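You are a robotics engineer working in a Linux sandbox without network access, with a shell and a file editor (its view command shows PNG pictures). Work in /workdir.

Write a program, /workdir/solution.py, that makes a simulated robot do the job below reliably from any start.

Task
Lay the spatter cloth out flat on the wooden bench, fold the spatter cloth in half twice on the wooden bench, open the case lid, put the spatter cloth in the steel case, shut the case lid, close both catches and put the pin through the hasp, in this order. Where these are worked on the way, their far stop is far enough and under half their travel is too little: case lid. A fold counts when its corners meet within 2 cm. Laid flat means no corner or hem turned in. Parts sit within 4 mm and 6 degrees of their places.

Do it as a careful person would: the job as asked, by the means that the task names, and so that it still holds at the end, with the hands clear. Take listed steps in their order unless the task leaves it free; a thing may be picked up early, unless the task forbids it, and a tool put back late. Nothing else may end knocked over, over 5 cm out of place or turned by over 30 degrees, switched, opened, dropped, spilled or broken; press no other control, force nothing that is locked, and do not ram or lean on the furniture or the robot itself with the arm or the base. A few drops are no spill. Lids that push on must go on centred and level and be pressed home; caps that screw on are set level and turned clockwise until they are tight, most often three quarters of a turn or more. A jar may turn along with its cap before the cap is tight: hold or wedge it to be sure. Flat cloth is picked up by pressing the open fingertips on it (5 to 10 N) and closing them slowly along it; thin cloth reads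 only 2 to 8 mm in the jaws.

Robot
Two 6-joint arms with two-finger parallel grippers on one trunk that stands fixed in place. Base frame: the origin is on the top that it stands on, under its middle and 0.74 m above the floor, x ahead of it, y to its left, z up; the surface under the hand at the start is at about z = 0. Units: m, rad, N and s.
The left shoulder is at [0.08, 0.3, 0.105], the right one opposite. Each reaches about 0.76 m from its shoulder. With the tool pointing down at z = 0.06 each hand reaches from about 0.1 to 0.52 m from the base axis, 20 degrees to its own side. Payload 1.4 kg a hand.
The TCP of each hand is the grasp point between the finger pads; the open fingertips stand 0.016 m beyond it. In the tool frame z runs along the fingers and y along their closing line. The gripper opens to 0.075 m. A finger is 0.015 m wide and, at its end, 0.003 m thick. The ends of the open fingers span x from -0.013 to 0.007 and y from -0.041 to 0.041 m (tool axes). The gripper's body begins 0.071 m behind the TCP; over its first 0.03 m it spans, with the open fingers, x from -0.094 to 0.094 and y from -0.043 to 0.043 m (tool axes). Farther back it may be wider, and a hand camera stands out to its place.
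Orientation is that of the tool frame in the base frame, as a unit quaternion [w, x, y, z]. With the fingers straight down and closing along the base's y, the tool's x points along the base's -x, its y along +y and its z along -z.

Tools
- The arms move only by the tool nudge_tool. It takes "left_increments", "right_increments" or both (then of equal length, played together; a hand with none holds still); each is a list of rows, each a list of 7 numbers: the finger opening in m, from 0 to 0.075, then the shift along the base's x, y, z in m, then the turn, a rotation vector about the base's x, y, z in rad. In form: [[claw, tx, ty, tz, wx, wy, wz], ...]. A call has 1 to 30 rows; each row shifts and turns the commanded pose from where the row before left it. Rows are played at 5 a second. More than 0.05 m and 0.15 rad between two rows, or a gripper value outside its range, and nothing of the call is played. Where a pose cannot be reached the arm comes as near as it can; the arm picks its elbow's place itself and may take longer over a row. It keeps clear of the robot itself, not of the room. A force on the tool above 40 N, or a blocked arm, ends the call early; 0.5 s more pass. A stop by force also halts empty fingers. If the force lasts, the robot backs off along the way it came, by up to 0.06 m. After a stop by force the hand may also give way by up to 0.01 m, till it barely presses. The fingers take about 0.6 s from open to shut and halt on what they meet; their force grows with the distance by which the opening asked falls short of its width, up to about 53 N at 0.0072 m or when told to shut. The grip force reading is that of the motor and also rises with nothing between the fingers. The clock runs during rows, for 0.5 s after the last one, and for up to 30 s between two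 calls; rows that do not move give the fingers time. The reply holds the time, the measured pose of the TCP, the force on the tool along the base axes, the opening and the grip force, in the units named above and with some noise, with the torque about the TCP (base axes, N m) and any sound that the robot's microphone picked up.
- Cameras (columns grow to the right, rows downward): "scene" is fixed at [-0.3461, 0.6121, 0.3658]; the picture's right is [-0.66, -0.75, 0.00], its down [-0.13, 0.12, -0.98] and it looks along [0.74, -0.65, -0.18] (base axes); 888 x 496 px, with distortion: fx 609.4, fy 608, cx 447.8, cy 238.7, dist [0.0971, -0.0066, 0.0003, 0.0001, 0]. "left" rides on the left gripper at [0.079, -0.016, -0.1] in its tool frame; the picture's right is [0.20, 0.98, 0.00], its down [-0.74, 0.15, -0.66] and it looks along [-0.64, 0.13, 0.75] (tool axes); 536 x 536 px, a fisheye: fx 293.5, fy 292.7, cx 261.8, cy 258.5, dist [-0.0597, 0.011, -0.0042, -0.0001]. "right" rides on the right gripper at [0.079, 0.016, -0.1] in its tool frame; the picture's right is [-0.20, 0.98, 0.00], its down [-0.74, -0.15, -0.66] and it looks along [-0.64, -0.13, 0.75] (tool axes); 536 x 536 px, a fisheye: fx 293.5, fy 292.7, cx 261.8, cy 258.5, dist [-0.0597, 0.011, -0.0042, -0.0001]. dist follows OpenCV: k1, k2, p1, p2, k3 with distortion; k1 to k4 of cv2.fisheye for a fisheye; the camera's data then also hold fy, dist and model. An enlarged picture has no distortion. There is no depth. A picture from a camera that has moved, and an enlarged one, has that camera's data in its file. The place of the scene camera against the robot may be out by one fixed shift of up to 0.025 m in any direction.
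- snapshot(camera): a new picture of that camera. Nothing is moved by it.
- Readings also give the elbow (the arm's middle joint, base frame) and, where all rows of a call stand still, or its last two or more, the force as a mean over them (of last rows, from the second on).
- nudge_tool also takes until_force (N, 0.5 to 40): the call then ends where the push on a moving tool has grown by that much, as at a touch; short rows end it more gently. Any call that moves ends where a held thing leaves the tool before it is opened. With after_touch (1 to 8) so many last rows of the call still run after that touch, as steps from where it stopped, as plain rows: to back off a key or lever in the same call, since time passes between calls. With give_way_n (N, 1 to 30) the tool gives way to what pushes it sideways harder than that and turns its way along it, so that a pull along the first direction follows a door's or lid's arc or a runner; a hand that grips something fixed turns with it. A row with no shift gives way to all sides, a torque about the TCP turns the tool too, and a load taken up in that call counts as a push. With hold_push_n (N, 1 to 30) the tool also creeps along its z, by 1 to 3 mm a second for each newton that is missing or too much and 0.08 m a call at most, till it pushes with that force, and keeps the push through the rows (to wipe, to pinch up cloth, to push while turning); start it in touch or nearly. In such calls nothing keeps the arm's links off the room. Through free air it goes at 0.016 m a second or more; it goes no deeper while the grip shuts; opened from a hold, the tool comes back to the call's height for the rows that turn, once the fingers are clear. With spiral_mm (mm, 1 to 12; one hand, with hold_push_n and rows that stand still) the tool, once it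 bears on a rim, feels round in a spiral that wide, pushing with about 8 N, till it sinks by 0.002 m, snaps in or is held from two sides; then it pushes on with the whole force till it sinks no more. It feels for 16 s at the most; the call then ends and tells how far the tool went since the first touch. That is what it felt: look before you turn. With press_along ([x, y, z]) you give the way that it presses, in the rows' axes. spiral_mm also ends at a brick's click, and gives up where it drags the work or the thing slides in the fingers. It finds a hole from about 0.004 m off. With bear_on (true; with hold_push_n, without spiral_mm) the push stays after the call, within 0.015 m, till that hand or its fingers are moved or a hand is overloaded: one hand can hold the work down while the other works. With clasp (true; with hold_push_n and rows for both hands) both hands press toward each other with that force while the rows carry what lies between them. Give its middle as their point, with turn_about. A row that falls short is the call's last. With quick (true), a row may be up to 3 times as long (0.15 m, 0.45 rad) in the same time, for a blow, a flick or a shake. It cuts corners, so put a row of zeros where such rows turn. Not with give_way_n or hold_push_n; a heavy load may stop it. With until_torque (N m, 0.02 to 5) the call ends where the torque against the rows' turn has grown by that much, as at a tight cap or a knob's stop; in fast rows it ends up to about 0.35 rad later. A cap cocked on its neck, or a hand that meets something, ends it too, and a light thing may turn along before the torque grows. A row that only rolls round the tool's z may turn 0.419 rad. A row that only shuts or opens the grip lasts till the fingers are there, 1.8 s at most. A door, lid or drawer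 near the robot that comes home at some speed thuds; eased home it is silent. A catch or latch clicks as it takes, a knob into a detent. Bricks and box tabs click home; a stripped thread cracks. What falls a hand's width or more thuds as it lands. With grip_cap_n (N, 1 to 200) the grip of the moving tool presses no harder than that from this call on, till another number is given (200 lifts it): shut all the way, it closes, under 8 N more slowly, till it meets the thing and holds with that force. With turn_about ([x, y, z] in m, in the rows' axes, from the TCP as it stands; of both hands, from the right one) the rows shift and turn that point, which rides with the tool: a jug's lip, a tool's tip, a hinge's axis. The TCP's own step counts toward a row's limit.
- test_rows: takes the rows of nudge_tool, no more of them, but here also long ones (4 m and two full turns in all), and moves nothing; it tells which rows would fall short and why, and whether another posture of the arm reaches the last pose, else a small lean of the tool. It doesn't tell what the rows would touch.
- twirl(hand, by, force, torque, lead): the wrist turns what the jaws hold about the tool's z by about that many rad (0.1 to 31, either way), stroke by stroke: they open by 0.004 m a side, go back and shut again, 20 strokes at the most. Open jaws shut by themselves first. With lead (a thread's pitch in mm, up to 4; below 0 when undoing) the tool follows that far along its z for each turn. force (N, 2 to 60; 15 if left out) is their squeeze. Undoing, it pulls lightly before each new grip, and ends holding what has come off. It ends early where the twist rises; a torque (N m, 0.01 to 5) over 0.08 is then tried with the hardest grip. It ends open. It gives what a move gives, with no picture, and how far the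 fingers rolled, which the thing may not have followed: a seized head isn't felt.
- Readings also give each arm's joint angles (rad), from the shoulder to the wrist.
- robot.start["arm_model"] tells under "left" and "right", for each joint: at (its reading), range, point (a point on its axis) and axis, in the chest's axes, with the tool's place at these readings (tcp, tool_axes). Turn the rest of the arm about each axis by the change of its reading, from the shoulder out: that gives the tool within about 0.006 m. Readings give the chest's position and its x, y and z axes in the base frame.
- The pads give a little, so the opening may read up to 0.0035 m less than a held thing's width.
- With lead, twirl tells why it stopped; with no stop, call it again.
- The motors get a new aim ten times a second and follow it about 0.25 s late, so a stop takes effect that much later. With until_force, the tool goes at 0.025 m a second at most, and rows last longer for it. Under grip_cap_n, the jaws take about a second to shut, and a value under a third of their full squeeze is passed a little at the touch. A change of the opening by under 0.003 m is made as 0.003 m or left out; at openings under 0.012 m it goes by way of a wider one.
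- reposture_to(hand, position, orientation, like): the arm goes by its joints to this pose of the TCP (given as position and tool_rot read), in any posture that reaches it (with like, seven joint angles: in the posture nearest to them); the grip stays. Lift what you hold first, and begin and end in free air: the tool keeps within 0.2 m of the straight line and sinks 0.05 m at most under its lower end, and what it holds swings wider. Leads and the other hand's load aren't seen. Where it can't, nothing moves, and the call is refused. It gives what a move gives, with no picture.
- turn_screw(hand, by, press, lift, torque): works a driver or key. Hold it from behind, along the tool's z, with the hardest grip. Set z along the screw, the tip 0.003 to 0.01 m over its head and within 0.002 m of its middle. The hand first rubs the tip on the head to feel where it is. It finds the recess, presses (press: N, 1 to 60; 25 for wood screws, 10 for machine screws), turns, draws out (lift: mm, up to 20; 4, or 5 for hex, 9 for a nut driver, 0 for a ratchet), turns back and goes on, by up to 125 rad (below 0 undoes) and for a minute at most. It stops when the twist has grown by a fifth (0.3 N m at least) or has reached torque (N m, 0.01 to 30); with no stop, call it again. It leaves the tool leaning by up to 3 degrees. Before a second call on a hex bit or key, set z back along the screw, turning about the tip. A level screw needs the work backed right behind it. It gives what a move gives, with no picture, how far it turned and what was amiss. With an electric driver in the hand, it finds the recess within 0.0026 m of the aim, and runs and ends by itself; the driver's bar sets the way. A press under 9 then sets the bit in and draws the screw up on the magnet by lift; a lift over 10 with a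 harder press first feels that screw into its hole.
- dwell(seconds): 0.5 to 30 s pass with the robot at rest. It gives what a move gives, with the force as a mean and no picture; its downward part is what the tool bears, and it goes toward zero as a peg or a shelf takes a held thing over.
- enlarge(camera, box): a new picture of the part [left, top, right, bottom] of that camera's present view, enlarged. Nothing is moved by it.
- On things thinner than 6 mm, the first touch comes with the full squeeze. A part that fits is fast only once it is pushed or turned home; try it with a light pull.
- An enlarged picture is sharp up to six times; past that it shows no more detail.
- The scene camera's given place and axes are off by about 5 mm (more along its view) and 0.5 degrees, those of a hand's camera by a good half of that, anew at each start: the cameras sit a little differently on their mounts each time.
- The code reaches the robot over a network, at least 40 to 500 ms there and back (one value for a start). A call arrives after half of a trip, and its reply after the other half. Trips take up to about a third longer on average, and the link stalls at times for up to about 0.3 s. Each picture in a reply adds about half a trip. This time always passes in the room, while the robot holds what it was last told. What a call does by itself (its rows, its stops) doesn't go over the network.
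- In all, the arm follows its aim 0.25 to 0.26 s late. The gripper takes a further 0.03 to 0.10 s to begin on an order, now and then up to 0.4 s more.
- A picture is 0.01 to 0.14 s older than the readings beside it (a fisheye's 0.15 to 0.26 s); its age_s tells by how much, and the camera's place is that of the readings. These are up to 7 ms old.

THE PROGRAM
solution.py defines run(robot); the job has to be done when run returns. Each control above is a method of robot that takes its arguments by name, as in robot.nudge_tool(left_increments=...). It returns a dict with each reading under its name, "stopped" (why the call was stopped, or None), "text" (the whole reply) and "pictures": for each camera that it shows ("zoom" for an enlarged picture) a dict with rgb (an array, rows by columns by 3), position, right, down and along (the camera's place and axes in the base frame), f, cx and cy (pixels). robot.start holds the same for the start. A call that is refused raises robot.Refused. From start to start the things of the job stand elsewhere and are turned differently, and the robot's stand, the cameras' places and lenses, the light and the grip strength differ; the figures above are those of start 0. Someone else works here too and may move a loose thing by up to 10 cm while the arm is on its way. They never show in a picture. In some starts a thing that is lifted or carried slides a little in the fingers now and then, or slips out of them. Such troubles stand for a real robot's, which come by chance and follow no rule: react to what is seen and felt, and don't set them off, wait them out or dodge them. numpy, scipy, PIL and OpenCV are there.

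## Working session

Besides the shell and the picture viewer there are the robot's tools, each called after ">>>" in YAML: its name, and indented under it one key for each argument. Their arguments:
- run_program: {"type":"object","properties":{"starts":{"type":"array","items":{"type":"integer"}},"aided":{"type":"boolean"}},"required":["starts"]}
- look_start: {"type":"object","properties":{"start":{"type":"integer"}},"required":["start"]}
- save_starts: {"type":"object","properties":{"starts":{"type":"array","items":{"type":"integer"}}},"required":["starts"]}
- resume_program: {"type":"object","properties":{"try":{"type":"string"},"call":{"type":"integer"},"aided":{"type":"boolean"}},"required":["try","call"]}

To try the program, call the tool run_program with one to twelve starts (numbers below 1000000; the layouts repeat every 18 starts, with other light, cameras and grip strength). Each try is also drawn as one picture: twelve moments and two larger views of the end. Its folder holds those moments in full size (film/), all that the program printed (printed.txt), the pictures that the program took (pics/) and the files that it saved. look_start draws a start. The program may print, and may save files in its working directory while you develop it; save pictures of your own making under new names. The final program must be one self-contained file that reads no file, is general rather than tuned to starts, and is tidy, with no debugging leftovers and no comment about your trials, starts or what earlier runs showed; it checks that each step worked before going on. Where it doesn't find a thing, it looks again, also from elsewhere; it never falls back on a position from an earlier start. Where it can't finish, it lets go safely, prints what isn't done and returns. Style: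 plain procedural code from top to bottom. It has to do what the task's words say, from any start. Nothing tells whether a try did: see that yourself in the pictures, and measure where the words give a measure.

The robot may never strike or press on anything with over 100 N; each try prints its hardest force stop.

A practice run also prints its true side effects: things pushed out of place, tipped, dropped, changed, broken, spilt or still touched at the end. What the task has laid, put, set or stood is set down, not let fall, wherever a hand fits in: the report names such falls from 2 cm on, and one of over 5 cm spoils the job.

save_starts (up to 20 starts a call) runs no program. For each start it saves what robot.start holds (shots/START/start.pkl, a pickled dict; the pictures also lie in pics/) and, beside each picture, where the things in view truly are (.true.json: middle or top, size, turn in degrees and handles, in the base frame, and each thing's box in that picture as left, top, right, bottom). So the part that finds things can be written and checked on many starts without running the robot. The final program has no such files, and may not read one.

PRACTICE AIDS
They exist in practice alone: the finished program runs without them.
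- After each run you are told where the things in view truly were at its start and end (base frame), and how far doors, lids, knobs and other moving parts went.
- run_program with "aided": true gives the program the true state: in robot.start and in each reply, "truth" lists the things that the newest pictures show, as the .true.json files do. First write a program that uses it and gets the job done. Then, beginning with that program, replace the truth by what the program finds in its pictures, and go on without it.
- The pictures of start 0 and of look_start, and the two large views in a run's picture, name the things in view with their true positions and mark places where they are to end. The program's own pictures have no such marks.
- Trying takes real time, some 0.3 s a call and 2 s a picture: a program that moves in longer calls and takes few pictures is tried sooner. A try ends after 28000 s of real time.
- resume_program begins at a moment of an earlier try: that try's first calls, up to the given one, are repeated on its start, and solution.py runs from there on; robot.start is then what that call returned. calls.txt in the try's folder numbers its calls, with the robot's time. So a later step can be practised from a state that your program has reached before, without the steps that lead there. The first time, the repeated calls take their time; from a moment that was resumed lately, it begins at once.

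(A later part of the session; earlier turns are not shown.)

```bash
cd /workdir && for s in 108 112 118 0 4 7 10 12 17; do echo "== $s"; grep -E "STATE|KIND|closed|pinched|ridge1|strip" runs/032_start$s/log.txt | cut -c1-260 | tail -14; done
```

```text
== 108
[136 t=238 w=587]   view 32 right ridge1/drape/shots [[0.006,-0.178,0.001],[0.016,-0.195,0.003],[-0.012,-0.502,0.002],[0.002,-0.478,0.015]] 0.46 0.029
[137 t=239 w=592]     ridge1/drape/fingers l 4 tip [-0.1191,-0.1993,0.0152] F [-0.6,1.0,-0.7] w 0.0116 0 
[137 t=239 w=592]     ridge1/drape/fingers r 4 tip [-0.1165,-0.4693,0.0161] F [0.3,-0.2,0.9] w 0.0116 0.3 
[138 t=239 w=594]   view 33 right ridge1/drape/shots [[0.005,-0.181,0.001],[0.014,-0.197,0.003],[-0.01,-0.503,0.004],[0.003,-0.48,0.015]] 0.49 0.032
[139 t=242 w=602]     ridge1/drape/carry l 8 tip [-0.1449,-0.1792,0.089] F [-0.5,0.3,-1.2] w 0.0215 0 
[139 t=242 w=602]     ridge1/drape/carry r 8 tip [-0.1462,-0.4718,0.0919] F [0.6,0.8,-1.2] w 0.0215 0.1 
[150 t=265 w=633] STATE fold1 0.53 0.019 [[0.005,-0.181,0.001],[0.014,-0.197,0.003],[-0.01,-0.504,0.003],[0.003,-0.479,0.015]] pairs mm [18.0,31.0,298.0,308.0,323.0,282.0]
[150 t=265 w=633] KIND A light
[150 t=265 w=633] strip 0.3028 0.141 [-0.1379,-0.3342,0.0]
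[160 t=281 w=684] pinched right 0.0029
[173 t=295 w=731] closed 0.0107
[196 t=339 w=848] STATE fold2 0.3 0.05 [[-0.101,-0.233,0.001],[0.032,-0.352,0.001],[0.024,-0.334,0.001],[-0.085,-0.439,0.013]] pairs mm [178.0,152.0,207.0,20.0,161.0,146.0]
[203 t=352 w=884] closed 0.002
[229 t=395 w=1013] STATE again 0.3 0.058 [[-0.027,-0.226,0.001],[0.057,-0.333,0.002],[0.058,-0.292,0.001],[-0.098,-0.387,0.014]] pairs mm [136.0,183.0,176.0,41.0,108.0,165.0]
== 112
[144 t=300 w=647]   view 34 right ridge1/drape/shots [[-0.044,-0.193,0.001],[-0.036,-0.182,0.002],[-0.045,-0.487,0.001],[-0.098,-0.462,0.012]] 0.48 0.027
[145 t=303 w=655]     ridge1/drape/fingers l 4 tip [-0.1668,-0.1887,0.0128] F [0.2,-1.2,-0.6] w 0.022 0 
[145 t=303 w=655]     ridge1/drape/fingers r 4 tip [-0.1645,-0.4697,0.0189] F [-0.3,-1.0,-0.1] w 0.0215 0.1 
[146 t=303 w=658]   view 35 right ridge1/drape/shots [[-0.043,-0.195,0.001],[-0.034,-0.184,0.002],[-0.041,-0.489,0.001],[-0.095,-0.465,0.013]] 0.5 0.025
[147 t=306 w=665]     ridge1/drape/carry l 8 tip [-0.1959,-0.1845,0.0886] F [0.5,0.2,-1.4] w 0.022 0.1 
[147 t=306 w=665]     ridge1/drape/carry r 8 tip [-0.1963,-0.4721,0.097] F [-0.7,0.6,-1.6] w 0.0215 0 
[156 t=326 w=690] STATE fold1 0.5 0.026 [[-0.043,-0.195,0.001],[-0.034,-0.184,0.002],[-0.041,-0.489,0.001],[-0.095,-0.465,0.012]] pairs mm [14.0,60.0,275.0,305.0,294.0,288.0]
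[156 t=326 w=690] KIND B light
[156 t=326 w=690] strip 0.289 0.128 [-0.1806,-0.3202,0.0]
[166 t=351 w=764] pinched right 0.0029
[176 t=371 w=832] closed 0.0046
[202 t=427 w=991] STATE fold2 0.27 0.034 [[-0.038,-0.344,0.002],[-0.037,-0.338,0.005],[-0.005,-0.373,0.001],[-0.041,-0.303,0.001]] pairs mm [7.0,79.0,41.0,48.0,44.0,35.0]
[212 t=450 w=1057] closed 0.0051
[235 t=503 w=1214] STATE again 0.27 0.034 [[-0.011,-0.317,0.002],[-0.003,-0.318,0.005],[0.005,-0.332,0.001],[-0.016,-0.273,0.001]] pairs mm [9.0,63.0,44.0,17.0,22.0,47.0]
== 118
[135 t=223 w=547]   view 30 right ridge1/drape/shots [[-0.049,-0.167,0.001],[-0.069,-0.189,0.003],[-0.034,-0.479,0.001],[-0.045,-0.47,0.001]] 0.47 0.028
[136 t=224 w=551]     ridge1/drape/fingers l 4 tip [-0.1698,-0.1915,0.0124] F [-0.6,-2.3,-0.2] w 0.0221 0.1 
[136 t=224 w=551]     ridge1/drape/fingers r 4 tip [-0.1693,-0.4669,0.0172] F [1.2,-0.8,0.1] w 0.0215 0.1 
[137 t=224 w=553]   view 31 right ridge1/drape/shots [[-0.049,-0.167,0.001],[-0.069,-0.189,0.003],[-0.035,-0.479,0.001],[-0.046,-0.469,0.001]] 0.5 0.029
[138 t=228 w=559]     ridge1/drape/carry l 8 tip [-0.1971,-0.1865,0.0893] F [0.6,1.1,-1.4] w 0.0221 0.1 
[138 t=228 w=559]     ridge1/drape/carry r 8 tip [-0.1991,-0.4704,0.0938] F [0.8,1.5,-0.6] w 0.0215 0 
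[147 t=248 w=587] STATE fold1 0.5 0.03 [[-0.049,-0.167,0.001],[-0.069,-0.189,0.003],[-0.035,-0.479,0.001],[-0.046,-0.469,0.001]] pairs mm [30.0,15.0,302.0,292.0,312.0,281.0]
[147 t=248 w=587] KIND A edge
[147 t=248 w=587] strip 0.2966 0.132 [-0.1815,-0.3342,0.0]
[156 t=273 w=666] pinched right 0.0042
[169 t=291 w=722] closed 0.0029
[195 t=337 w=850] STATE fold2 0.28 0.026 [[-0.018,-0.342,0.001],[-0.004,-0.345,0.008],[-0.024,-0.36,0.001],[-0.038,-0.345,0.001]] pairs mm [16.0,21.0,20.0,26.0,19.0,35.0]
[206 t=360 w=913] pinched right 0
[217 t=381 w=941] STATE again 0.28 0.02 [[-0.013,-0.344,0.001],[0.001,-0.347,0.008],[-0.019,-0.362,0.001],[-0.033,-0.349,0.001]] pairs mm [16.0,19.0,21.0,26.0,19.0,35.0]
== 0
[176 t=348 w=774]     ridge1/drape/draw/settle r 1 tip [-0.1184,-0.4662,0.0222] F [-1.1,-0.8,-1.0] w 0.0022 53.1 
[177 t=348 w=777]   view 38 right ridge1/drape/shots [[0.009,-0.168,0.001],[0.017,-0.188,0.002],[-0.005,-0.493,0.001],[0.009,-0.453,0.001]] 0.51 0.04
[178 t=350 w=782]     ridge1/drape/fingers l 4 tip [-0.1179,-0.1939,0.023] F [1.0,-1.6,0.3] w 0.0214 0 
[178 t=350 w=782]     ridge1/drape/fingers r 4 tip [-0.1174,-0.4661,0.0226] F [0.0,-0.6,0.3] w 0.0222 0 
[179 t=350 w=784]   view 39 right ridge1/drape/shots [[0.009,-0.169,0.001],[0.017,-0.188,0.004],[-0.005,-0.493,0.001],[0.009,-0.454,0.001]] 0.53 0.033
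[180 t=353 w=791]     ridge1/drape/carry l 7 tip [-0.1334,-0.1922,0.0985] F [0.2,0.7,-0.5] w 0.0214 0 
[180 t=353 w=791]     ridge1/drape/carry r 7 tip [-0.1347,-0.4661,0.0993] F [1.0,0.7,-0.2] w 0.0222 0.1 
[189 t=372 w=817] STATE fold1 0.54 0.019 [[0.009,-0.169,0.001],[0.017,-0.188,0.004],[-0.005,-0.493,0.001],[0.009,-0.454,0.001]] pairs mm [21.0,41.0,285.0,306.0,324.0,266.0]
[189 t=372 w=817] KIND B edge
[189 t=372 w=817] strip 0.2952 0.142 [-0.1344,-0.3207,0.0]
[199 t=392 w=881] pinched right 0.0032
[212 t=417 w=961] closed 0.0066
[236 t=465 w=1085] STATE fold2 0.27 0.063 [[-0.014,-0.338,0.001],[0.052,-0.368,0.003],[0.044,-0.35,0.001],[-0.022,-0.343,0.001]] pairs mm [73.0,66.0,9.0,20.0,59.0,78.0]
[246 t=483 w=1136] pinched right 0.0019
== 4
[171 t=298 w=682]     ridge1/drape/fingers l 4 tip [-0.1685,-0.1952,0.016] F [0.0,-1.6,0.5] w 0.0223 0 
[171 t=298 w=682]     ridge1/drape/fingers r 4 tip [-0.1695,-0.4682,0.0179] F [0.8,0.1,0.0] w 0.0223 0.1 
[172 t=298 w=684]   view 37 right ridge1/drape/shots [[-0.035,-0.168,0.001],[-0.052,-0.18,0.003],[-0.055,-0.485,0.002],[-0.021,-0.47,0.01]] 0.53 0.035
[173 t=301 w=691]     ridge1/drape/carry l 8 tip [-0.1993,-0.1918,0.0919] F [0.0,-1.8,-0.4] w 0.0223 0.2 
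[173 t=301 w=691]     ridge1/drape/carry r 8 tip [-0.2,-0.4685,0.0945] F [-0.6,1.6,-1.5] w 0.0223 0 
[184 t=328 w=729] STATE fold1 0.54 0.02 [[-0.035,-0.168,0.001],[-0.052,-0.18,0.003],[-0.055,-0.485,0.002],[-0.021,-0.47,0.01]] pairs mm [21.0,38.0,302.0,305.0,318.0,292.0]
[184 t=328 w=729] KIND C edge
[184 t=328 w=729] strip 0.3035 0.141 [-0.1817,-0.3283,0.0]
[194 t=354 w=810] pinched right 0.0029
[204 t=376 w=882] closed 0.0042
[213 t=391 w=927] closed 0.0042
[238 t=439 w=1058] STATE fold2 0.23 0.039 [[-0.049,-0.329,0.001],[-0.063,-0.363,0.006],[-0.087,-0.338,0.003],[-0.056,-0.332,0.001]] pairs mm [37.0,32.0,8.0,35.0,39.0,32.0]
[250 t=456 w=1103] pinched right 0
[259 t=473 w=1133] STATE again 0.24 0.034 [[-0.051,-0.315,0.001],[-0.06,-0.354,0.005],[-0.088,-0.328,0.003],[-0.058,-0.319,0.001]] pairs mm [40.0,31.0,8.0,38.0,39.0,35.0]
== 7
[129 t=234 w=528]     ridge1/pinch r 13 tip [-0.1291,-0.464,0.0016] F [0.2,0.7,0.7] w 0.007 0.1 stopped in row 10 (left hand): the held thing left the tool; the commanded pose is now the measured one stopped in row 10 (left hand): the held thing left the tool;
[130 t=237 w=536]     ridge1/pinch l 3 tip [-0.1137,-0.2118,0.0042] F [1.4,-0.7,5.3] w 0.002 57.8 
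[130 t=237 w=536]     ridge1/pinch r 3 tip [-0.1279,-0.4647,0.0006] F [-1.6,-1.2,8.0] w 0 44.2 
[131 t=238 w=539]     ridge1/pinch/ease/shift l 1 tip [-0.1168,-0.2045,0.0155] F [-3.0,4.2,-0.8] w 0.002 58.4 
[131 t=238 w=539]     ridge1/pinch/ease/shift r 1 tip [-0.1316,-0.4625,0.014] F [0.6,0.6,-1.9] w 0 44.1 
[132 t=239 w=542]     ridge1/pinch/ease/settle l 1 tip [-0.1135,-0.2128,0.0187] F [-1.2,4.6,-0.3] w 0.002 57.7 
[133 t=239 w=544]   view 30 left main/ridge1/pinch [[-0.258,-0.17,0.001],[-0.008,-0.177,0.001],[0.03,-0.477,0.001],[-0.269,-0.479,0.002]] 0.93 0.034
[133 t=239 w=544] pinched left 0.002
[134 t=239 w=546]   view 31 right main/ridge1/pinch [[-0.258,-0.17,0.001],[-0.008,-0.177,0.001],[0.03,-0.477,0.001],[-0.269,-0.479,0.002]] 0.93 0.034
[134 t=239 w=546] pinched right 0
[135 t=241 w=550]     ridge1/let_go/fingers l 4 tip [-0.1137,-0.2136,0.0188] F [0.3,0.6,0.0] w 0.0605 0.2 
[135 t=241 w=550]     ridge1/let_go/fingers r 4 tip [-0.1301,-0.4634,0.0158] F [0.4,0.2,0.3] w 0.0601 0 
[136 t=243 w=553]     ridge1/let_go/carry l 4 tip [-0.1156,-0.2139,0.0792] F [0.4,-2.3,0.0] w 0.0605 0.1 
[136 t=243 w=553]     ridge1/let_go/carry r 4 tip [-0.1288,-0.4642,0.0843] F [-0.3,0.2,-1.4] w 0.0601 0 
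== 10
[143 t=257 w=610]   view 32 right ridge1/drape/shots [[-0.051,-0.176,0.001],[-0.042,-0.191,0.003],[-0.063,-0.498,0.004],[-0.053,-0.476,0.014]] 0.45 0.041
[144 t=259 w=617]     ridge1/drape/fingers l 4 tip [-0.1709,-0.1831,0.0183] F [0.9,-0.9,0.3] w 0.0223 0.1 
[144 t=259 w=617]     ridge1/drape/fingers r 4 tip [-0.1627,-0.4738,0.0241] F [-0.7,-0.3,-0.6] w 0.0224 0.1 
[145 t=259 w=618]   view 33 right ridge1/drape/shots [[-0.051,-0.176,0.001],[-0.042,-0.191,0.003],[-0.061,-0.497,0.004],[-0.052,-0.475,0.014]] 0.5 0.038
[146 t=262 w=625]     ridge1/drape/carry l 7 tip [-0.1867,-0.1791,0.094] F [-0.1,0.4,-1.6] w 0.0223 0.1 
[146 t=262 w=625]     ridge1/drape/carry r 7 tip [-0.1777,-0.4764,0.1029] F [0.0,0.9,-0.9] w 0.0224 0.1 
[155 t=278 w=650] STATE fold1 0.52 0.021 [[-0.051,-0.176,0.001],[-0.042,-0.191,0.003],[-0.061,-0.497,0.004],[-0.052,-0.474,0.014]] pairs mm [18.0,27.0,298.0,307.0,321.0,283.0]
[155 t=278 w=650] KIND A scoop
[155 t=278 w=650] strip 0.3022 0.147 [-0.1984,-0.3296,0.0]
[164 t=293 w=696] pinched right 0.0029
[174 t=314 w=764] closed 0.0064
[198 t=358 w=903] STATE fold2 0.35 0.04 [[-0.145,-0.232,0.001],[-0.006,-0.355,0.002],[-0.012,-0.33,0.001],[-0.148,-0.381,0.001]] pairs mm [186.0,145.0,149.0,26.0,165.0,144.0]
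[210 t=377 w=951] pinched right 0.0015
[237 t=430 w=1080] STATE again 0.17 0.075 [[-0.122,-0.294,0.001],[-0.024,-0.333,0.007],[-0.079,-0.282,0.013],[-0.105,-0.432,0.013]] pairs mm [106.0,152.0,140.0,75.0,46.0,128.0]
== 12
[139 t=297 w=715]     ridge1/drape/fingers l 4 tip [-0.1651,-0.1942,0.013] F [0.3,-2.2,-0.4] w 0.0218 0 
[139 t=297 w=715]     ridge1/drape/fingers r 4 tip [-0.1648,-0.4674,0.0168] F [-0.3,0.1,0.6] w 0.0216 0 
[140 t=297 w=718]   view 32 right ridge1/drape/shots [[-0.043,-0.172,0.001],[-0.051,-0.173,0.003],[-0.039,-0.477,0.012],[-0.049,-0.476,0.007]] 0.49 0.026
[141 t=301 w=727]     ridge1/drape/carry l 8 tip [-0.1945,-0.1879,0.0886] F [-0.7,0.5,-0.9] w 0.0218 0.1 
[141 t=301 w=727]     ridge1/drape/carry r 8 tip [-0.1932,-0.4688,0.0938] F [0.3,-0.6,-0.2] w 0.0216 0 
[150 t=328 w=764] STATE fold1 0.5 0.027 [[-0.044,-0.172,0.001],[-0.051,-0.172,0.003],[-0.04,-0.477,0.012],[-0.049,-0.476,0.007]] pairs mm [7.0,10.0,304.0,305.0,305.0,304.0]
[150 t=328 w=764] KIND C scoop
[150 t=328 w=764] strip 0.3045 0.143 [-0.189,-0.3257,0.0]
[158 t=347 w=816] pinched right 0.0027
[171 t=370 w=902] closed 0.0036
[183 t=391 w=960] closed 0.0036
[207 t=445 w=1111] STATE fold2 0.26 0.023 [[-0.058,-0.339,0.003],[-0.063,-0.337,0.007],[-0.047,-0.35,0.001],[-0.055,-0.343,0.001]] pairs mm [7.0,11.0,5.0,21.0,16.0,12.0]
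[221 t=467 w=1178] pinched right 0
[232 t=490 w=1213] STATE again 0.27 0.027 [[-0.075,-0.32,0.003],[-0.08,-0.321,0.008],[-0.064,-0.33,0.001],[-0.072,-0.324,0.001]] pairs mm [7.0,10.0,5.0,20.0,15.0,11.0]
== 17
[159 t=320 w=718]     ridge1/drape/draw/settle r 1 tip [-0.085,-0.4655,0.0228] F [-1.3,0.9,1.0] w 0.0026 25.2 
[160 t=320 w=722]   view 35 right ridge1/drape/shots [[0.038,-0.177,0.001],[0.043,-0.177,0.003],[0.042,-0.484,0.002],[0.035,-0.482,0.001]] 0.47 0.039
[161 t=322 w=730]     ridge1/drape/fingers l 4 tip [-0.0861,-0.1941,0.0225] F [0.3,-0.5,-1.0] w 0.0216 0 
[161 t=322 w=730]     ridge1/drape/fingers r 4 tip [-0.085,-0.4669,0.0222] F [0.7,-0.1,1.1] w 0.0216 0.1 
[162 t=322 w=732]   view 36 right ridge1/drape/shots [[0.038,-0.177,0.001],[0.044,-0.177,0.003],[0.043,-0.484,0.002],[0.035,-0.482,0.001]] 0.49 0.032
[163 t=326 w=739]     ridge1/drape/carry l 8 tip [-0.1024,-0.1932,0.0983] F [0.5,0.8,-1.9] w 0.0216 0.1 
[163 t=326 w=739]     ridge1/drape/carry r 8 tip [-0.1027,-0.4666,0.0969] F [0.5,-0.4,-0.8] w 0.0216 0.1 
[172 t=351 w=770] STATE fold1 0.5 0.017 [[0.038,-0.177,0.001],[0.044,-0.177,0.003],[0.043,-0.484,0.002],[0.036,-0.482,0.001]] pairs mm [6.0,7.0,305.0,307.0,307.0,305.0]
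[172 t=351 w=770] KIND D scoop
[172 t=351 w=770] strip 0.306 0.139 [-0.0987,-0.3293,0.0]
[183 t=376 w=857] pinched right 0.0032
[206 t=429 w=1007] STATE fold2 0.25 0.04 [[0.097,-0.3,0.001],[0.105,-0.3,0.001],[0.111,-0.365,0.003],[0.104,-0.341,0.001]] pairs mm [8.0,25.0,42.0,65.0,67.0,41.0]
[218 t=449 w=1061] pinched right 0
[227 t=468 w=1096] STATE again 0.26 0.035 [[0.084,-0.281,0.001],[0.09,-0.283,0.002],[0.101,-0.346,0.001],[0.092,-0.322,0.001]] pairs mm [6.0,26.0,42.0,64.0,67.0,39.0]
```

```bash
cd /workdir && H=260 python3 dev/v26.py 32 fold1,fold2,again 6 24 108 112 118 0 4 10 12 17 2>&1 | tail -3
```

```text
(no output)
```

View /workdir/dev/a.png

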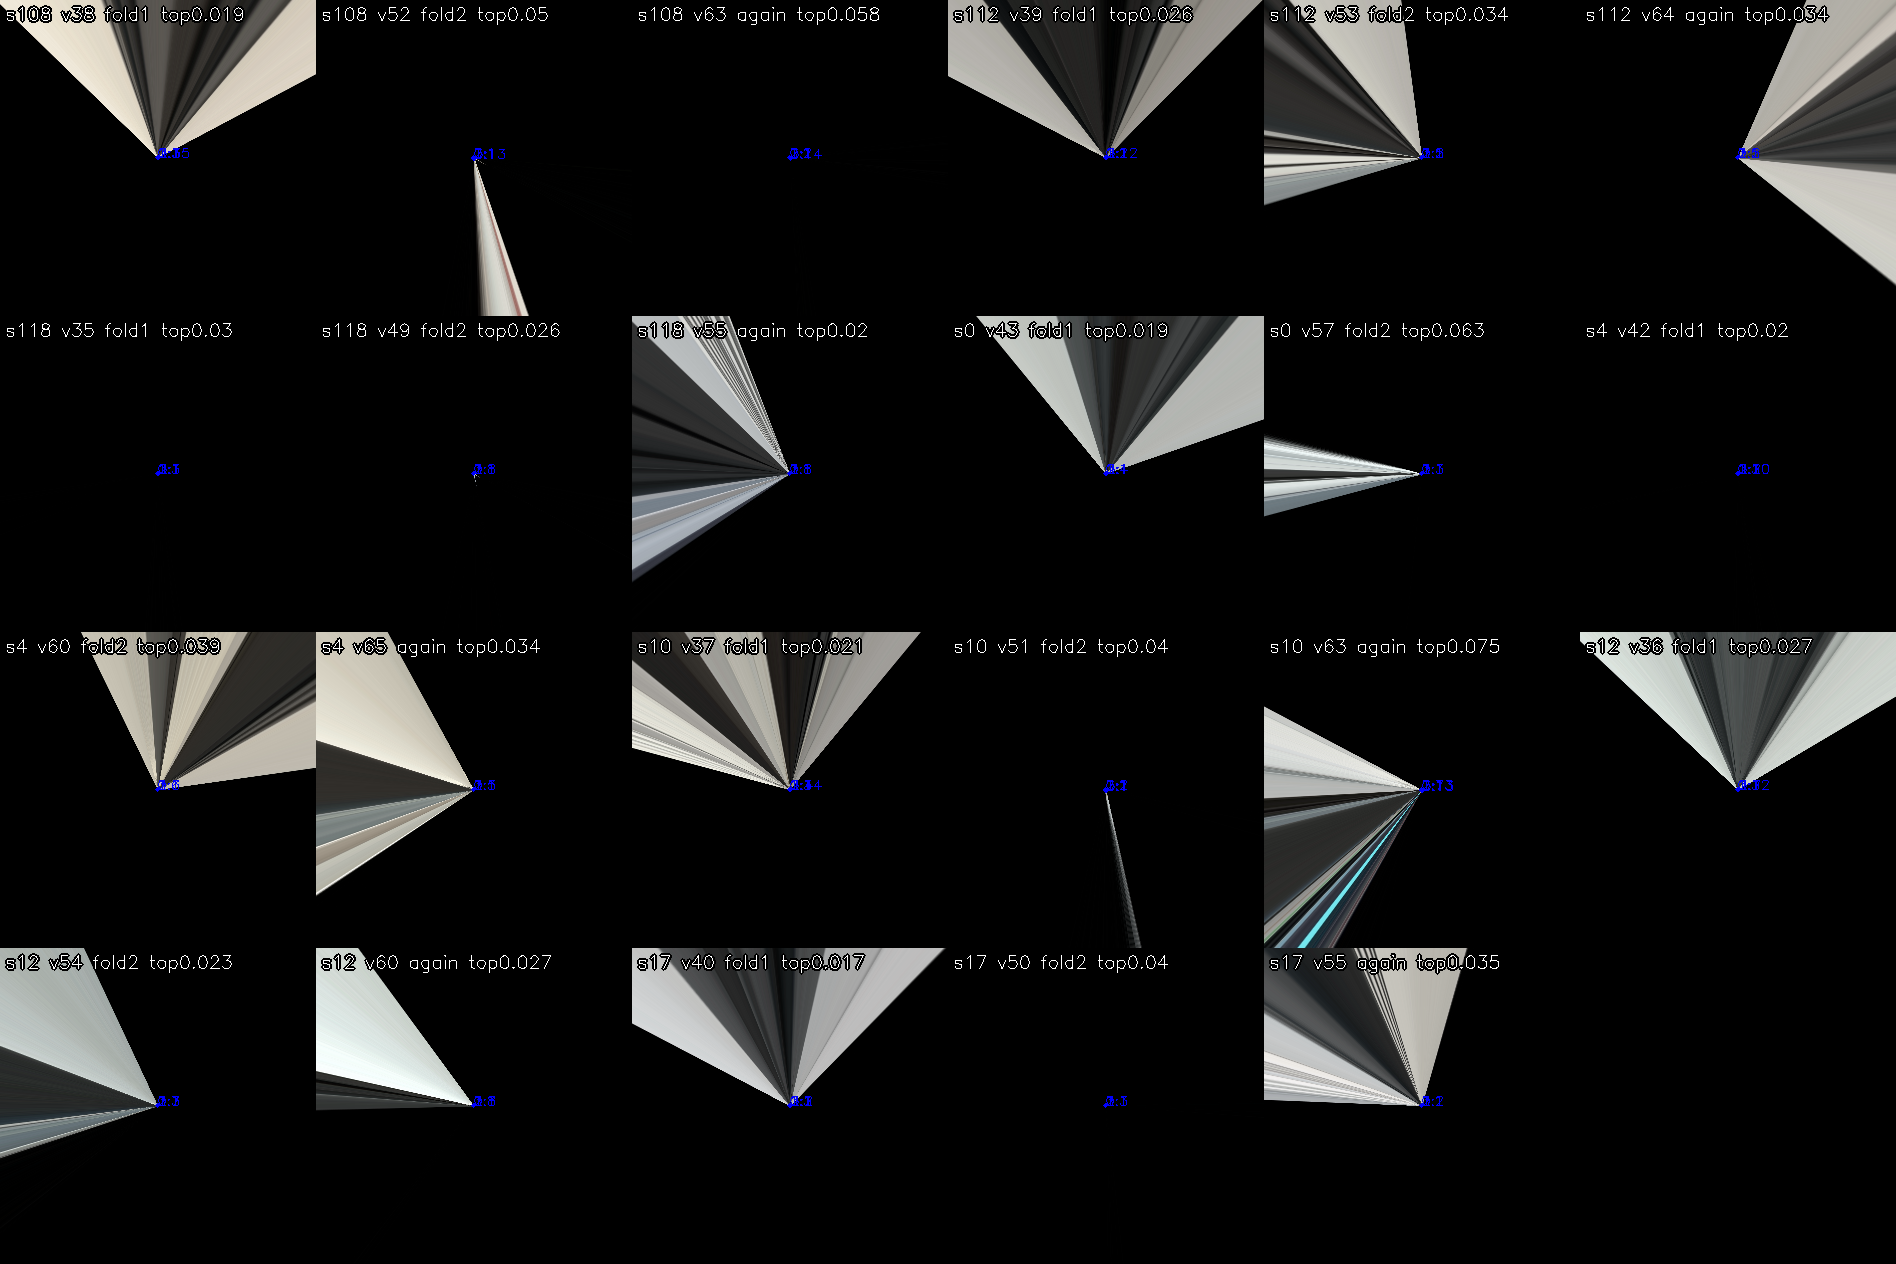

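```bash
cd /workdir && cat dev/v26.py; echo ------; cat dev/v28.py; echo -----; cat /tmp/lay.py; python3 dev/v26.py 32 fold1,fold2,again 6 24 108 112 118 0 4 10 12 17 2>&1 | tail -3
```

```text
exec(open('/workdir/dev/al2.py').read()); use('b_calib','c_move','d_hold','e_see')
# tagged states: v26.py RUN TAGS(comma) COLS NMAX starts
run=int(sys.argv[1]); tags=sys.argv[2].split(','); cols=int(sys.argv[3]); nmax=int(sys.argv[4]); ims=[]; W=int(1900/cols)
ss=sys.argv[5:] or [d.split('start')[1] for d in sorted(glob.glob(f'/workdir/runs/{run:03d}_*'))]
for s in map(int,ss):
    V=load(run,s); n={t:0 for t in tags}
    for i,v in enumerate(V):
        if v.get('tag') in tags and n[v['tag']]<nmax:
            n[v['tag']]+=1
            both=[u for u in V[max(i-2,0):i+1] if u.get('hand')=='right' and u['where'][-1]=='look_over' and u['where'][-2]==v['where'][-2]]
            C=at_bench(*(np.array(v['truth']['spatter cloth']['own_corners'])-S.case0).T); m=at_bench(*(np.array(v['truth']['spatter cloth']['centre'])*[1,1,0]-S.case0))
            u=max(both,key=lambda u:sample(u,unhidden(u),square(m,.25,9)[None]).sum()-30*size(u['eye'][:2]-m[:2]))
            h=float(os.environ.get('H',.18)); z=float(os.environ.get('Z',.004)); l=in_bench(m); g=np.linspace(h,-h,W); P=at_bench(l[0]+g[:,None],l[1]+g,z)
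            im=sample(u,u['rgb'],P)[...,::-1].astype(np.uint8).copy()
            for k,c in enumerate(C):
                c2=in_bench(u['eye']+(c-u['eye'])*(z-u['eye'][2])/(c[2]-u['eye'][2])); p=(int((h-(c2[1]-l[1]))/2/h*W),int((h-(c2[0]-l[0]))/2/h*W))
                cv2.circle(im,p,2,(255,0,0),-1); cv2.putText(im,f'{k}:{c[2]*1000:.0f}',p,0,0.45,(255,0,0),1)
            lab=f"s{s} v{i} {v['tag']} top{v['truth']['spatter cloth']['top_z']}"
            cv2.putText(im,lab,(5,20),0,0.6,(0,0,0),4); cv2.putText(im,lab,(5,20),0,0.6,(255,255,255),1); ims.append(im)
mont(ims,cols,'/workdir/dev/a.png',1.0)
------
exec(open('/workdir/dev/al2.py').read()); use('b_calib','c_move','d_hold','e_see')
# v28 cols WHERE run:start ... like v27, tolerant
cols=int(sys.argv[1]); W=int(1900/cols); ims=[]
for a in sys.argv[3:]:
    run,s=map(int,a.split(':')); V=load(run,s); k=0
    for i,v in enumerate(V):
        if set(sys.argv[2].split(','))&set(v['where']+[v.get('tag')]) and not set(os.environ.get('NOT','-').split(','))&set(v['where']+[v.get('hand') or 'scene']):
            k+=1
            if not int(os.environ.get('FROM',0))<k<=int(os.environ.get('N',99)): continue
            im=bgr(v); t=v['truth'].get('spatter cloth'); C=np.array(t['own_corners'])
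            if v.get('hand'):
                dots(im,v,at_bench(*(C-S.case0).T),(255,0,0),2); im=im[0:400,70:470] if v.get('model')=='fisheye' else im
            else:
                X=(np.array(t['centre'])-v['position'])@np.array([v['right'],v['down'],v['along']]).T; u=(X[:2]/X[2]*v['f']+[v['cx'],v['cy']]).astype(int); h=int(os.environ.get('H',110))
                im=im[max(u[1]-h-10,0):u[1]+h-10,max(u[0]-h,0):u[0]+h]
            im=cv2.resize(im,(W,W),interpolation=cv2.INTER_CUBIC); cv2.putText(im,f"s{s} {i} {(v.get('hand') or '')[:1]} {v['where'][-1][:6]} {1000*v.get('grip',0):.1f}",(3,20),0,.55,(0,255,255),2); ims.append(im)
    ims+=[np.zeros((W,W,3),np.uint8)]*(-len(ims)%cols)
mont(ims,cols,'/workdir/dev/a.png',1.0)
-----
import sys,re,numpy as np
run=sys.argv[1]; key=sys.argv[2]
for s in sys.argv[3:]:
    print('==',s); on=False; tip=''
    for l in open(f'/workdir/runs/{run}_start{s}/log.txt'):
        if key in l: on=True
        if not on: continue
        m=re.search(r'view (\d+) (\S+) (\S+) (\[\[.*\]\]) (\S+) (\S+)',l)
        if m and 'look_over' not in m[3]:
            c=np.array(eval(m[4]))*1000; d=lambda i,j:round(np.linalg.norm(c[i]-c[j]))
            print(' v',m[1],m[3][-14:],'03',d(0,3),'12',d(1,2),'c1-c0',(c[1]-c[0]).round().astype(int),'c2-c3',(c[2]-c[3]).round().astype(int),'z',c[:,2].astype(int),'top',m[6],'tip',tip)
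        m=re.search(r' r \d+ tip (\S+) F (\S+) w (\S+)',l)
        if m: tip=m[1]+' w'+m[3]
        if 'floor' in l: print('  ',l.strip())
```

View /workdir/dev/a.png

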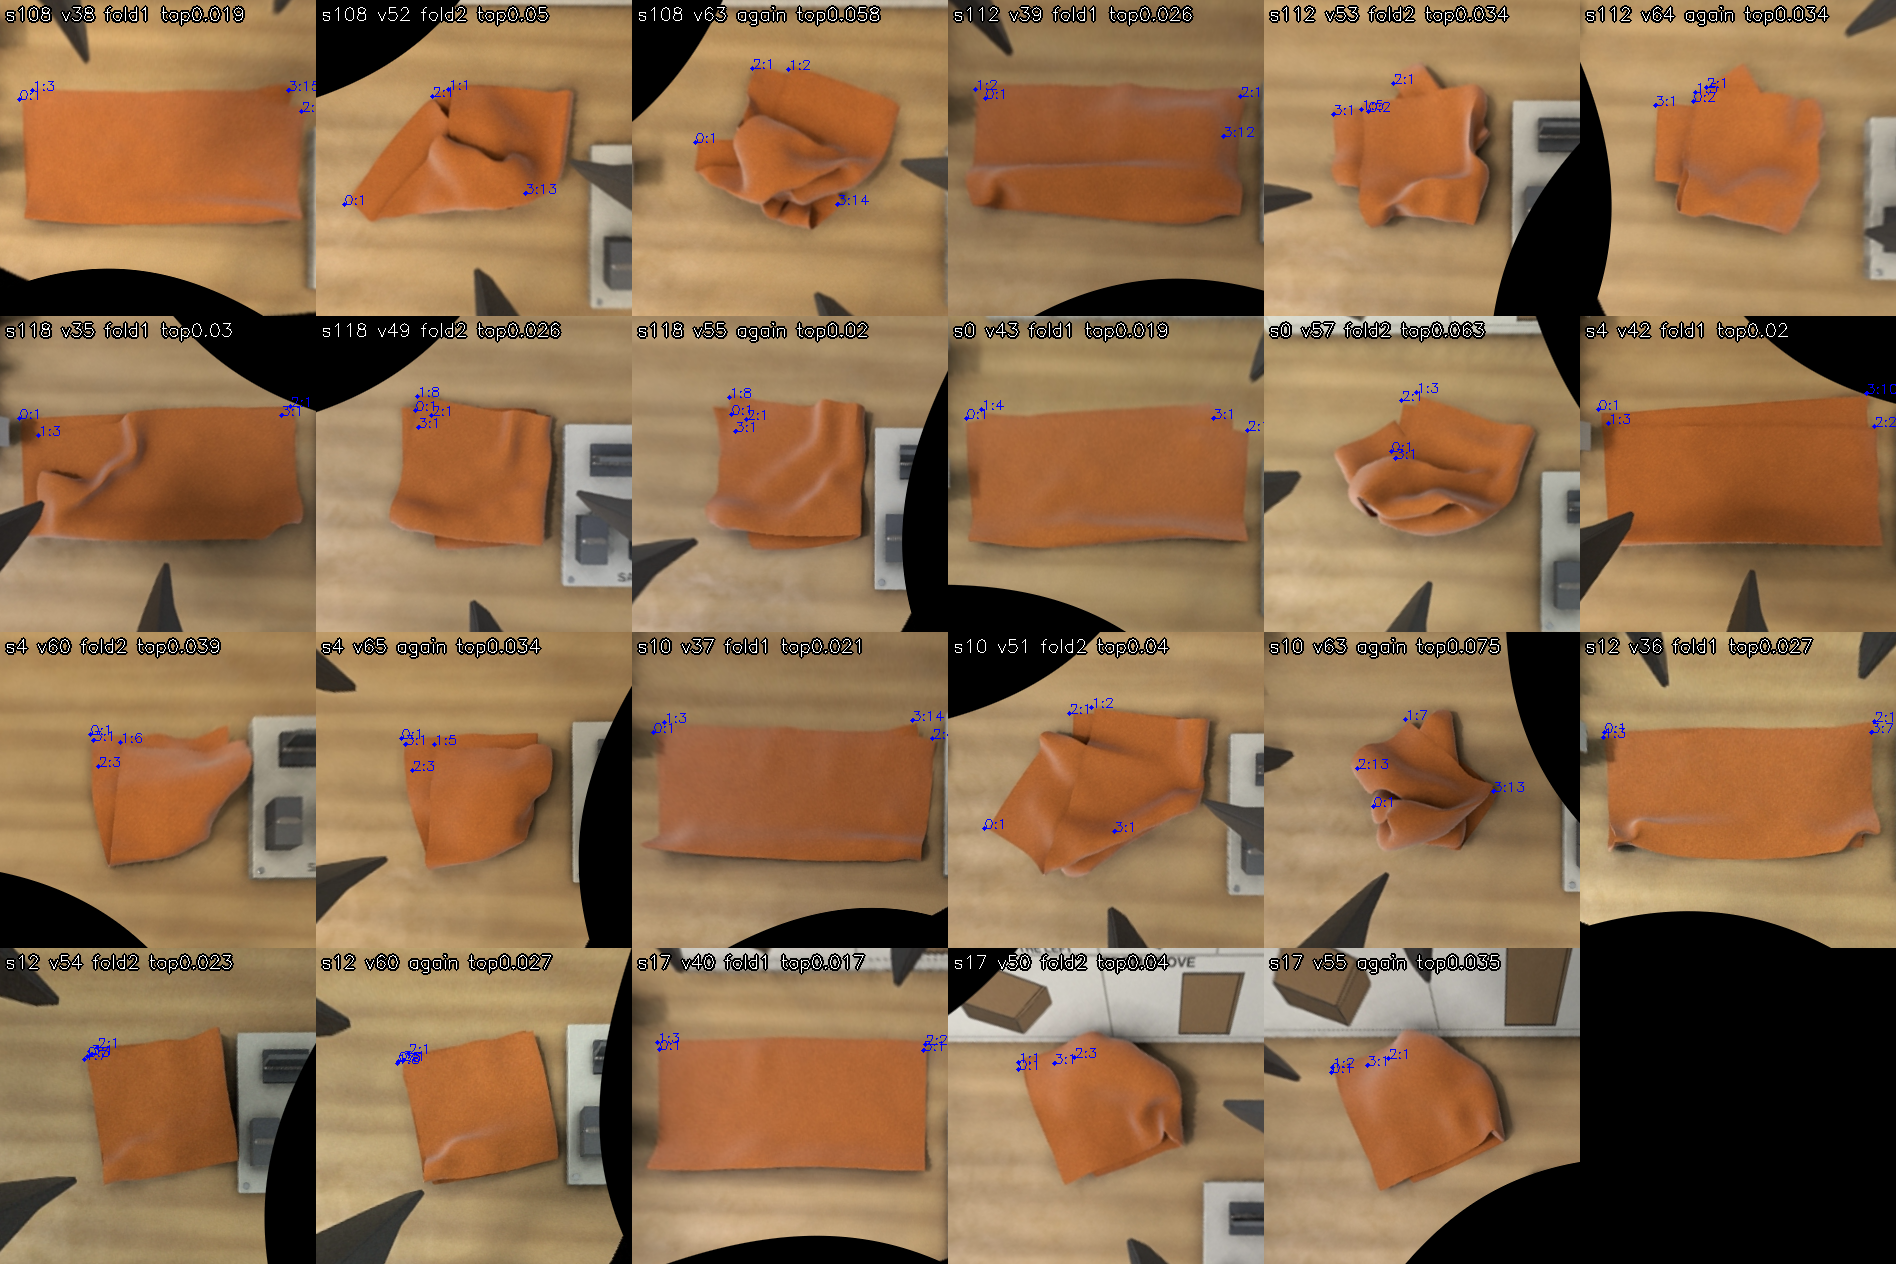

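```bash
cd /workdir && for s in 108 112 118 0 4 7 10 12 17; do echo "== $s"; grep -E "STATE" runs/032_start$s/log.txt | grep -v -E "fold|again" | tail -1 | cut -c1-220; grep -E "^\[.*\] (ridge1|pinched)" runs/032_start$s/log.txt | tail -5 | head -3 | cut -c1-100;  python3 /tmp/lay.py 032 ridge1 $s | sed -n 2,7p; done
```

```text
== 108
[109 t=193 w=436] STATE flat 1 0.018 [[-0.234,-0.177,0.001],[0.071,-0.188,0.001],[0.057,-0.492,0.004],[-0.228,-0.47,0.001]] pairs mm [305.0,286.0,293.0,304.0,429.0,411.0]
[77 t=138 w=285] pinched right 0.0026
[109 t=193 w=436] ridge1 0.06 0.6 0.016 0.05377
[121 t=217 w=502] pinched left 0.0026
 v 26 n/ridge1/pinch 03 293 12 304 c1-c0 [305 -11   0] c2-c3 [285 -22   3] z [1 1 4 1] top 0.018 tip [-0.0824,-0.4646,0.0033] w0.0597
 v 27 n/ridge1/pinch 03 293 12 304 c1-c0 [305 -11   0] c2-c3 [285 -22   3] z [1 1 4 1] top 0.018 tip [-0.0824,-0.4646,0.0033] w0.0597
 v 28 n/ridge1/pinch 03 303 12 308 c1-c0 [257 -27   0] c2-c3 [223 -30   2] z [1 1 3 1] top 0.032 tip [-0.0866,-0.4617,0.0159] w0.0026
 v 29 n/ridge1/pinch 03 303 12 308 c1-c0 [257 -27   0] c2-c3 [224 -30   2] z [1 1 3 1] top 0.032 tip [-0.0866,-0.4617,0.0159] w0.0026
 v 30 e1/drape/shots 03 289 12 306 c1-c0 [15 -8  3] c2-c3 [  2 -23  12] z [13 16 38 26] top 0.162 tip [0.0716,-0.4635,0.1468] w0.0026
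 v 31 e1/drape/shots 03 302 12 307 c1-c0 [ 36 -17   0] c2-c3 [-10 -24  -3] z [1 1 1 4] top 0.105 tip [-0.0035,-0.4602,0.0894] w0.0026
== 112
[118 t=247 w=503] STATE flat 0.98 0.018 [[-0.274,-0.183,0.006],[0.023,-0.178,0.001],[0.022,-0.485,0.001],[-0.28,-0.475,0.001]] pairs mm [297.0,302.0,292.0,307.0,423.0,424.0]
[91 t=186 w=353] pinched right 0.0025
[118 t=247 w=503] ridge1 0.05 0.6 0.016 0.06998
[133 t=280 w=576] pinched left 0.002
 v 28 n/ridge1/pinch 03 292 12 307 c1-c0 [297   5  -5] c2-c3 [302 -10   0] z [6 1 1 1] top 0.018 tip [-0.1254,-0.4641,0.0057] w0.0501
 v 29 n/ridge1/pinch 03 292 12 307 c1-c0 [297   5  -5] c2-c3 [302 -10   0] z [6 1 1 1] top 0.018 tip [-0.1254,-0.4641,0.0057] w0.0501
 v 30 n/ridge1/pinch 03 303 12 307 c1-c0 [262  -3   0] c2-c3 [231  -8   0] z [1 1 1 1] top 0.03 tip [-0.1259,-0.4621,0.0186] w0.0025
 v 31 n/ridge1/pinch 03 303 12 307 c1-c0 [262  -3   0] c2-c3 [231  -8   0] z [1 1 1 1] top 0.03 tip [-0.1259,-0.4621,0.0186] w0.0025
 v 32 e1/drape/shots 03 275 12 307 c1-c0 [16 11  2] c2-c3 [ 42 -25 -16] z [15 17 24 40] top 0.163 tip [0.0248,-0.4651,0.1518] w0.0025
 v 33 e1/drape/shots 03 274 12 307 c1-c0 [30  8  0] c2-c3 [ 74 -29   0] z [1 1 1 1] top 0.103 tip [-0.0587,-0.4609,0.0909] w0.0025
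== 118
[107 t=178 w=401] STATE flat 1 0.012 [[-0.281,-0.176,0.004],[0.018,-0.171,0.001],[0.023,-0.476,0.001],[-0.277,-0.474,0.002]] pairs mm [299.0,300.0,298.0,305.0,427.0,423.0]
[107 t=178 w=402] ridge1 0.05 0.6 0.016 0.052
[119 t=202 w=470] pinched left 0.0022
[120 t=202 w=472] pinched right 0.0018
 v 24 n/ridge1/pinch 03 299 12 306 c1-c0 [299   5  -3] c2-c3 [298  -2  -1] z [4 1 1 2] top 0.011 tip [-0.1244,-0.459,0.003] w0.0495
 v 25 n/ridge1/pinch 03 299 12 306 c1-c0 [299   5  -3] c2-c3 [298  -2  -1] z [4 1 1 2] top 0.011 tip [-0.1244,-0.459,0.003] w0.0495
 v 26 n/ridge1/pinch 03 301 12 307 c1-c0 [251  -4   0] c2-c3 [273 -11   0] z [1 1 1 1] top 0.03 tip [-0.1279,-0.4573,0.0162] w0.0018
 v 27 n/ridge1/pinch 03 301 12 307 c1-c0 [251  -4   0] c2-c3 [273 -11   0] z [1 1 1 1] top 0.03 tip [-0.1279,-0.4573,0.0162] w0.0018
 v 28 e1/drape/shots 03 301 12 289 c1-c0 [ 31 -13  19] c2-c3 [22  0 -6] z [18 37 16 22] top 0.163 tip [0.0209,-0.4665,0.1511] w0.0018
 v 29 e1/drape/shots 03 301 12 288 c1-c0 [-18 -27   2] c2-c3 [17 -6  0] z [1 3 1 1] top 0.117 tip [-0.0602,-0.4611,0.093] w0.0018
== 0
[148 t=286 w=607] STATE flat 1 0.012 [[-0.233,-0.192,0.001],[0.072,-0.172,0.001],[0.091,-0.476,0.001],[-0.21,-0.488,0.001]] pairs mm [306.0,301.0,297.0,305.0,431.0,424.0]
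[148 t=286 w=607] ridge1 0.06 0.35 0.022 0.05366
[162 t=325 w=693] pinched left 0.0026
[163 t=325 w=695] pinched right 0.0024
 v 32 n/ridge1/pinch 03 297 12 305 c1-c0 [305  20   0] c2-c3 [301  12   0] z [1 1 1 1] top 0.012 tip [-0.0586,-0.4654,0.0024] w0.06
 v 33 n/ridge1/pinch 03 297 12 305 c1-c0 [305  20   0] c2-c3 [301  12   0] z [1 1 1 1] top 0.012 tip [-0.0586,-0.4654,0.0024] w0.06
 v 34 n/ridge1/pinch 03 302 12 307 c1-c0 [260  -4   0] c2-c3 [255  -9   0] z [1 1 1 1] top 0.034 tip [-0.0619,-0.4619,0.0137] w0.0024
 v 35 n/ridge1/pinch 03 302 12 307 c1-c0 [260  -4   0] c2-c3 [255  -9   0] z [1 1 1 1] top 0.034 tip [-0.0619,-0.4619,0.0137] w0.0024
 v 36 e1/drape/shots 03 296 12 304 c1-c0 [ 18 -15   5] c2-c3 [ 15 -23  31] z [12 17 32  1] top 0.162 tip [0.0742,-0.4658,0.1454] w0.0022
 v 37 e1/drape/shots 03 291 12 300 c1-c0 [ 19 -22   1] c2-c3 [  7 -31   2] z [1 2 3 1] top 0.103 tip [-0.0087,-0.4633,0.0872] w0.0024
== 4
[139 t=244 w=526] STATE flat 0.98 0.011 [[-0.279,-0.179,0.001],[0.023,-0.176,0.001],[0.023,-0.481,0.001],[-0.276,-0.476,0.001]] pairs mm [302.0,299.0,297.0,305.0,427.0,424.0]
[139 t=244 w=526] ridge1 0.06 0.6 0.016 0.07051
[154 t=270 w=586] pinched left 0.0124
[155 t=270 w=588] pinched right 0.0023
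 v 30 n/ridge1/pinch 03 297 12 305 c1-c0 [302   3   0] c2-c3 [299  -5   0] z [1 1 1 1] top 0.011 tip [-0.1243,-0.4627,-0.0001] w0.0596
 v 31 n/ridge1/pinch 03 297 12 305 c1-c0 [302   3   0] c2-c3 [299  -5   0] z [1 1 1 1] top 0.011 tip [-0.1243,-0.4627,-0.0001] w0.0596
 v 32 n/ridge1/pinch 03 305 12 307 c1-c0 [251 -11   0] c2-c3 [251 -13   0] z [1 1 1 1] top 0.038 tip [-0.1196,-0.4618,0.0195] w0.0023
 v 33 n/ridge1/pinch 03 305 12 307 c1-c0 [251 -11   0] c2-c3 [251 -13   0] z [1 1 1 1] top 0.038 tip [-0.1196,-0.4618,0.0195] w0.0023
 v 34 e1/drape/shots 03 303 12 297 c1-c0 [ 20 -18  20] c2-c3 [ 16 -12  36] z [ 8 28 37  1] top 0.168 tip [0.022,-0.4648,0.1496] w0.0023
 v 35 e1/drape/shots 03 301 12 301 c1-c0 [-15 -14   2] c2-c3 [-25 -15  -9] z [ 1  3  1 10] top 0.111 tip [-0.06,-0.4628,0.0871] w0.0023
== 7
[118 t=209 w=475] STATE flat 0.99 0.013 [[-0.278,-0.178,0.001],[0.024,-0.182,0.001],[0.02,-0.484,0.001],[-0.278,-0.48,0.003]] pairs mm [302.0,298.0,302.0,302.0,427.0,424.0]
[89 t=159 w=334] pinched left 0.0023
[90 t=159 w=337] pinched right 0.0023
[118 t=209 w=475] ridge1 0.05 0.6 0.016 1.258
 v 28 n/ridge1/pinch 03 302 12 302 c1-c0 [302  -4   0] c2-c3 [298  -4  -2] z [1 1 1 3] top 0.013 tip [-0.1259,-0.4664,0.0016] w0.0499
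 v 29 n/ridge1/pinch 03 302 12 302 c1-c0 [302  -4   0] c2-c3 [298  -4  -2] z [1 1 1 3] top 0.013 tip [-0.1259,-0.4664,0.0016] w0.0499
 v 30 n/ridge1/pinch 03 309 12 302 c1-c0 [250  -7   0] c2-c3 [299   2  -1] z [1 1 1 2] top 0.034 tip [-0.1316,-0.4625,0.014] w0
 v 31 n/ridge1/pinch 03 309 12 302 c1-c0 [250  -7   0] c2-c3 [299   2  -1] z [1 1 1 2] top 0.034 tip [-0.1316,-0.4625,0.014] w0
== 10
[116 t=214 w=473] STATE flat 0.98 0.017 [[-0.279,-0.181,0.002],[0.02,-0.178,0.001],[0.024,-0.484,0.001],[-0.27,-0.477,0.001]] pairs mm [299.0,294.0,296.0,306.0,429.0,417.0]
[116 t=214 w=473] ridge1 0.06 0.35 0.022 0.06862
[128 t=236 w=529] pinched left 0.0022
[129 t=236 w=532] pinched right 0.0024
 v 26 n/ridge1/pinch 03 296 12 306 c1-c0 [299   3  -1] c2-c3 [294  -7   0] z [2 1 1 1] top 0.017 tip [-0.1198,-0.4639,0.001] w0.0599
 v 27 n/ridge1/pinch 03 296 12 306 c1-c0 [299   3  -1] c2-c3 [294  -7   0] z [2 1 1 1] top 0.017 tip [-0.1198,-0.4639,0.001] w0.0599
 v 28 n/ridge1/pinch 03 302 12 306 c1-c0 [264  -6   0] c2-c3 [224 -11   0] z [1 1 1 1] top 0.035 tip [-0.1196,-0.462,0.0125] w0.0024
 v 29 n/ridge1/pinch 03 302 12 306 c1-c0 [264  -6   0] c2-c3 [224 -11   0] z [1 1 1 1] top 0.035 tip [-0.1196,-0.462,0.0125] w0.0024
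 v 30 e1/drape/shots 03 295 12 304 c1-c0 [ 14 -16   6] c2-c3 [  6 -24  17] z [16 22 39 22] top 0.166 tip [0.0201,-0.4649,0.1471] w0.0024
 v 31 e1/drape/shots 03 301 12 306 c1-c0 [ 10 -14   2] c2-c3 [ -6 -20  -3] z [1 3 3 6] top 0.111 tip [-0.0646,-0.465,0.0896] w0.0024
== 12
[109 t=237 w=513] STATE flat 0.98 0.016 [[-0.274,-0.184,0.009],[0.016,-0.173,0.001],[0.027,-0.478,0.001],[-0.269,-0.472,0.001]] pairs mm [290.0,296.0,288.0,305.0,421.0,413.0]
[109 t=237 w=513] ridge1 0.05 0.6 0.016 0.1057
[124 t=270 w=594] pinched left 0.0022
[125 t=270 w=597] pinched right 0.0018
 v 25 n/ridge1/pinch 03 289 12 305 c1-c0 [290  10  -8] c2-c3 [296  -6   0] z [9 1 1 1] top 0.016 tip [-0.1155,-0.4592,-0.0001] w0.05
 v 26 n/ridge1/pinch 03 289 12 305 c1-c0 [290  10  -8] c2-c3 [296  -6   0] z [9 1 1 1] top 0.016 tip [-0.1155,-0.4592,-0.0001] w0.05
 v 27 n/ridge1/pinch 03 298 12 306 c1-c0 [255   7   0] c2-c3 [268   0   0] z [1 1 1 1] top 0.036 tip [-0.114,-0.4593,0.019] w0.0018
 v 28 n/ridge1/pinch 03 298 12 306 c1-c0 [255   7   0] c2-c3 [268   0   0] z [1 1 1 1] top 0.036 tip [-0.114,-0.4593,0.019] w0.0018
 v 29 e1/drape/shots 03 297 12 303 c1-c0 [24  2 20] c2-c3 [14 -3 -8] z [22 42 20 28] top 0.168 tip [0.0252,-0.463,0.1512] w0.0017
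 v 30 e1/drape/shots 03 300 12 305 c1-c0 [-9  2  2] c2-c3 [20 -2  0] z [1 3 1 1] top 0.109 tip [-0.0546,-0.4608,0.0915] w0.0017
== 17
[137 t=271 w=578] STATE flat 0.99 0.018 [[-0.194,-0.178,0.004],[0.1,-0.18,0.001],[0.098,-0.485,0.001],[-0.203,-0.476,0.001]] pairs mm [294.0,301.0,298.0,305.0,424.0,424.0]
[137 t=271 w=579] ridge1 0.06 0.35 0.022 0.07668
[148 t=300 w=643] pinched left 0.0026
[149 t=300 w=646] pinched right 0.0026
 v 29 n/ridge1/pinch 03 298 12 305 c1-c0 [294  -2  -3] c2-c3 [301  -9   0] z [4 1 1 1] top 0.018 tip [-0.0489,-0.4654,0.0023] w0.06
 v 30 n/ridge1/pinch 03 298 12 305 c1-c0 [294  -2  -3] c2-c3 [301  -9   0] z [4 1 1 1] top 0.018 tip [-0.0489,-0.4654,0.0023] w0.06
 v 31 n/ridge1/pinch 03 306 12 306 c1-c0 [261  -7   0] c2-c3 [260  -7   0] z [1 1 1 1] top 0.036 tip [-0.0525,-0.4657,0.0189] w0.0026
 v 32 n/ridge1/pinch 03 306 12 306 c1-c0 [261  -7   0] c2-c3 [260  -7   0] z [1 1 1 1] top 0.036 tip [-0.0525,-0.4657,0.0189] w0.0026
 v 33 e1/drape/shots 03 303 12 303 c1-c0 [16  1  4] c2-c3 [ 0  2 -3] z [12 16 16 19] top 0.167 tip [0.1044,-0.467,0.15] w0.0026
 v 34 e1/drape/shots 03 304 12 304 c1-c0 [12 -2  1] c2-c3 [13 -2  0] z [1 2 1 1] top 0.103 tip [0.0236,-0.4668,0.0868] w0.0026
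```

```bash
cd /workdir && NOT=look_over N=8 python3 dev/v28.py 8 ridge2 32:108 32:10 32:0 32:118 32:12
```

```text
(no output)
```

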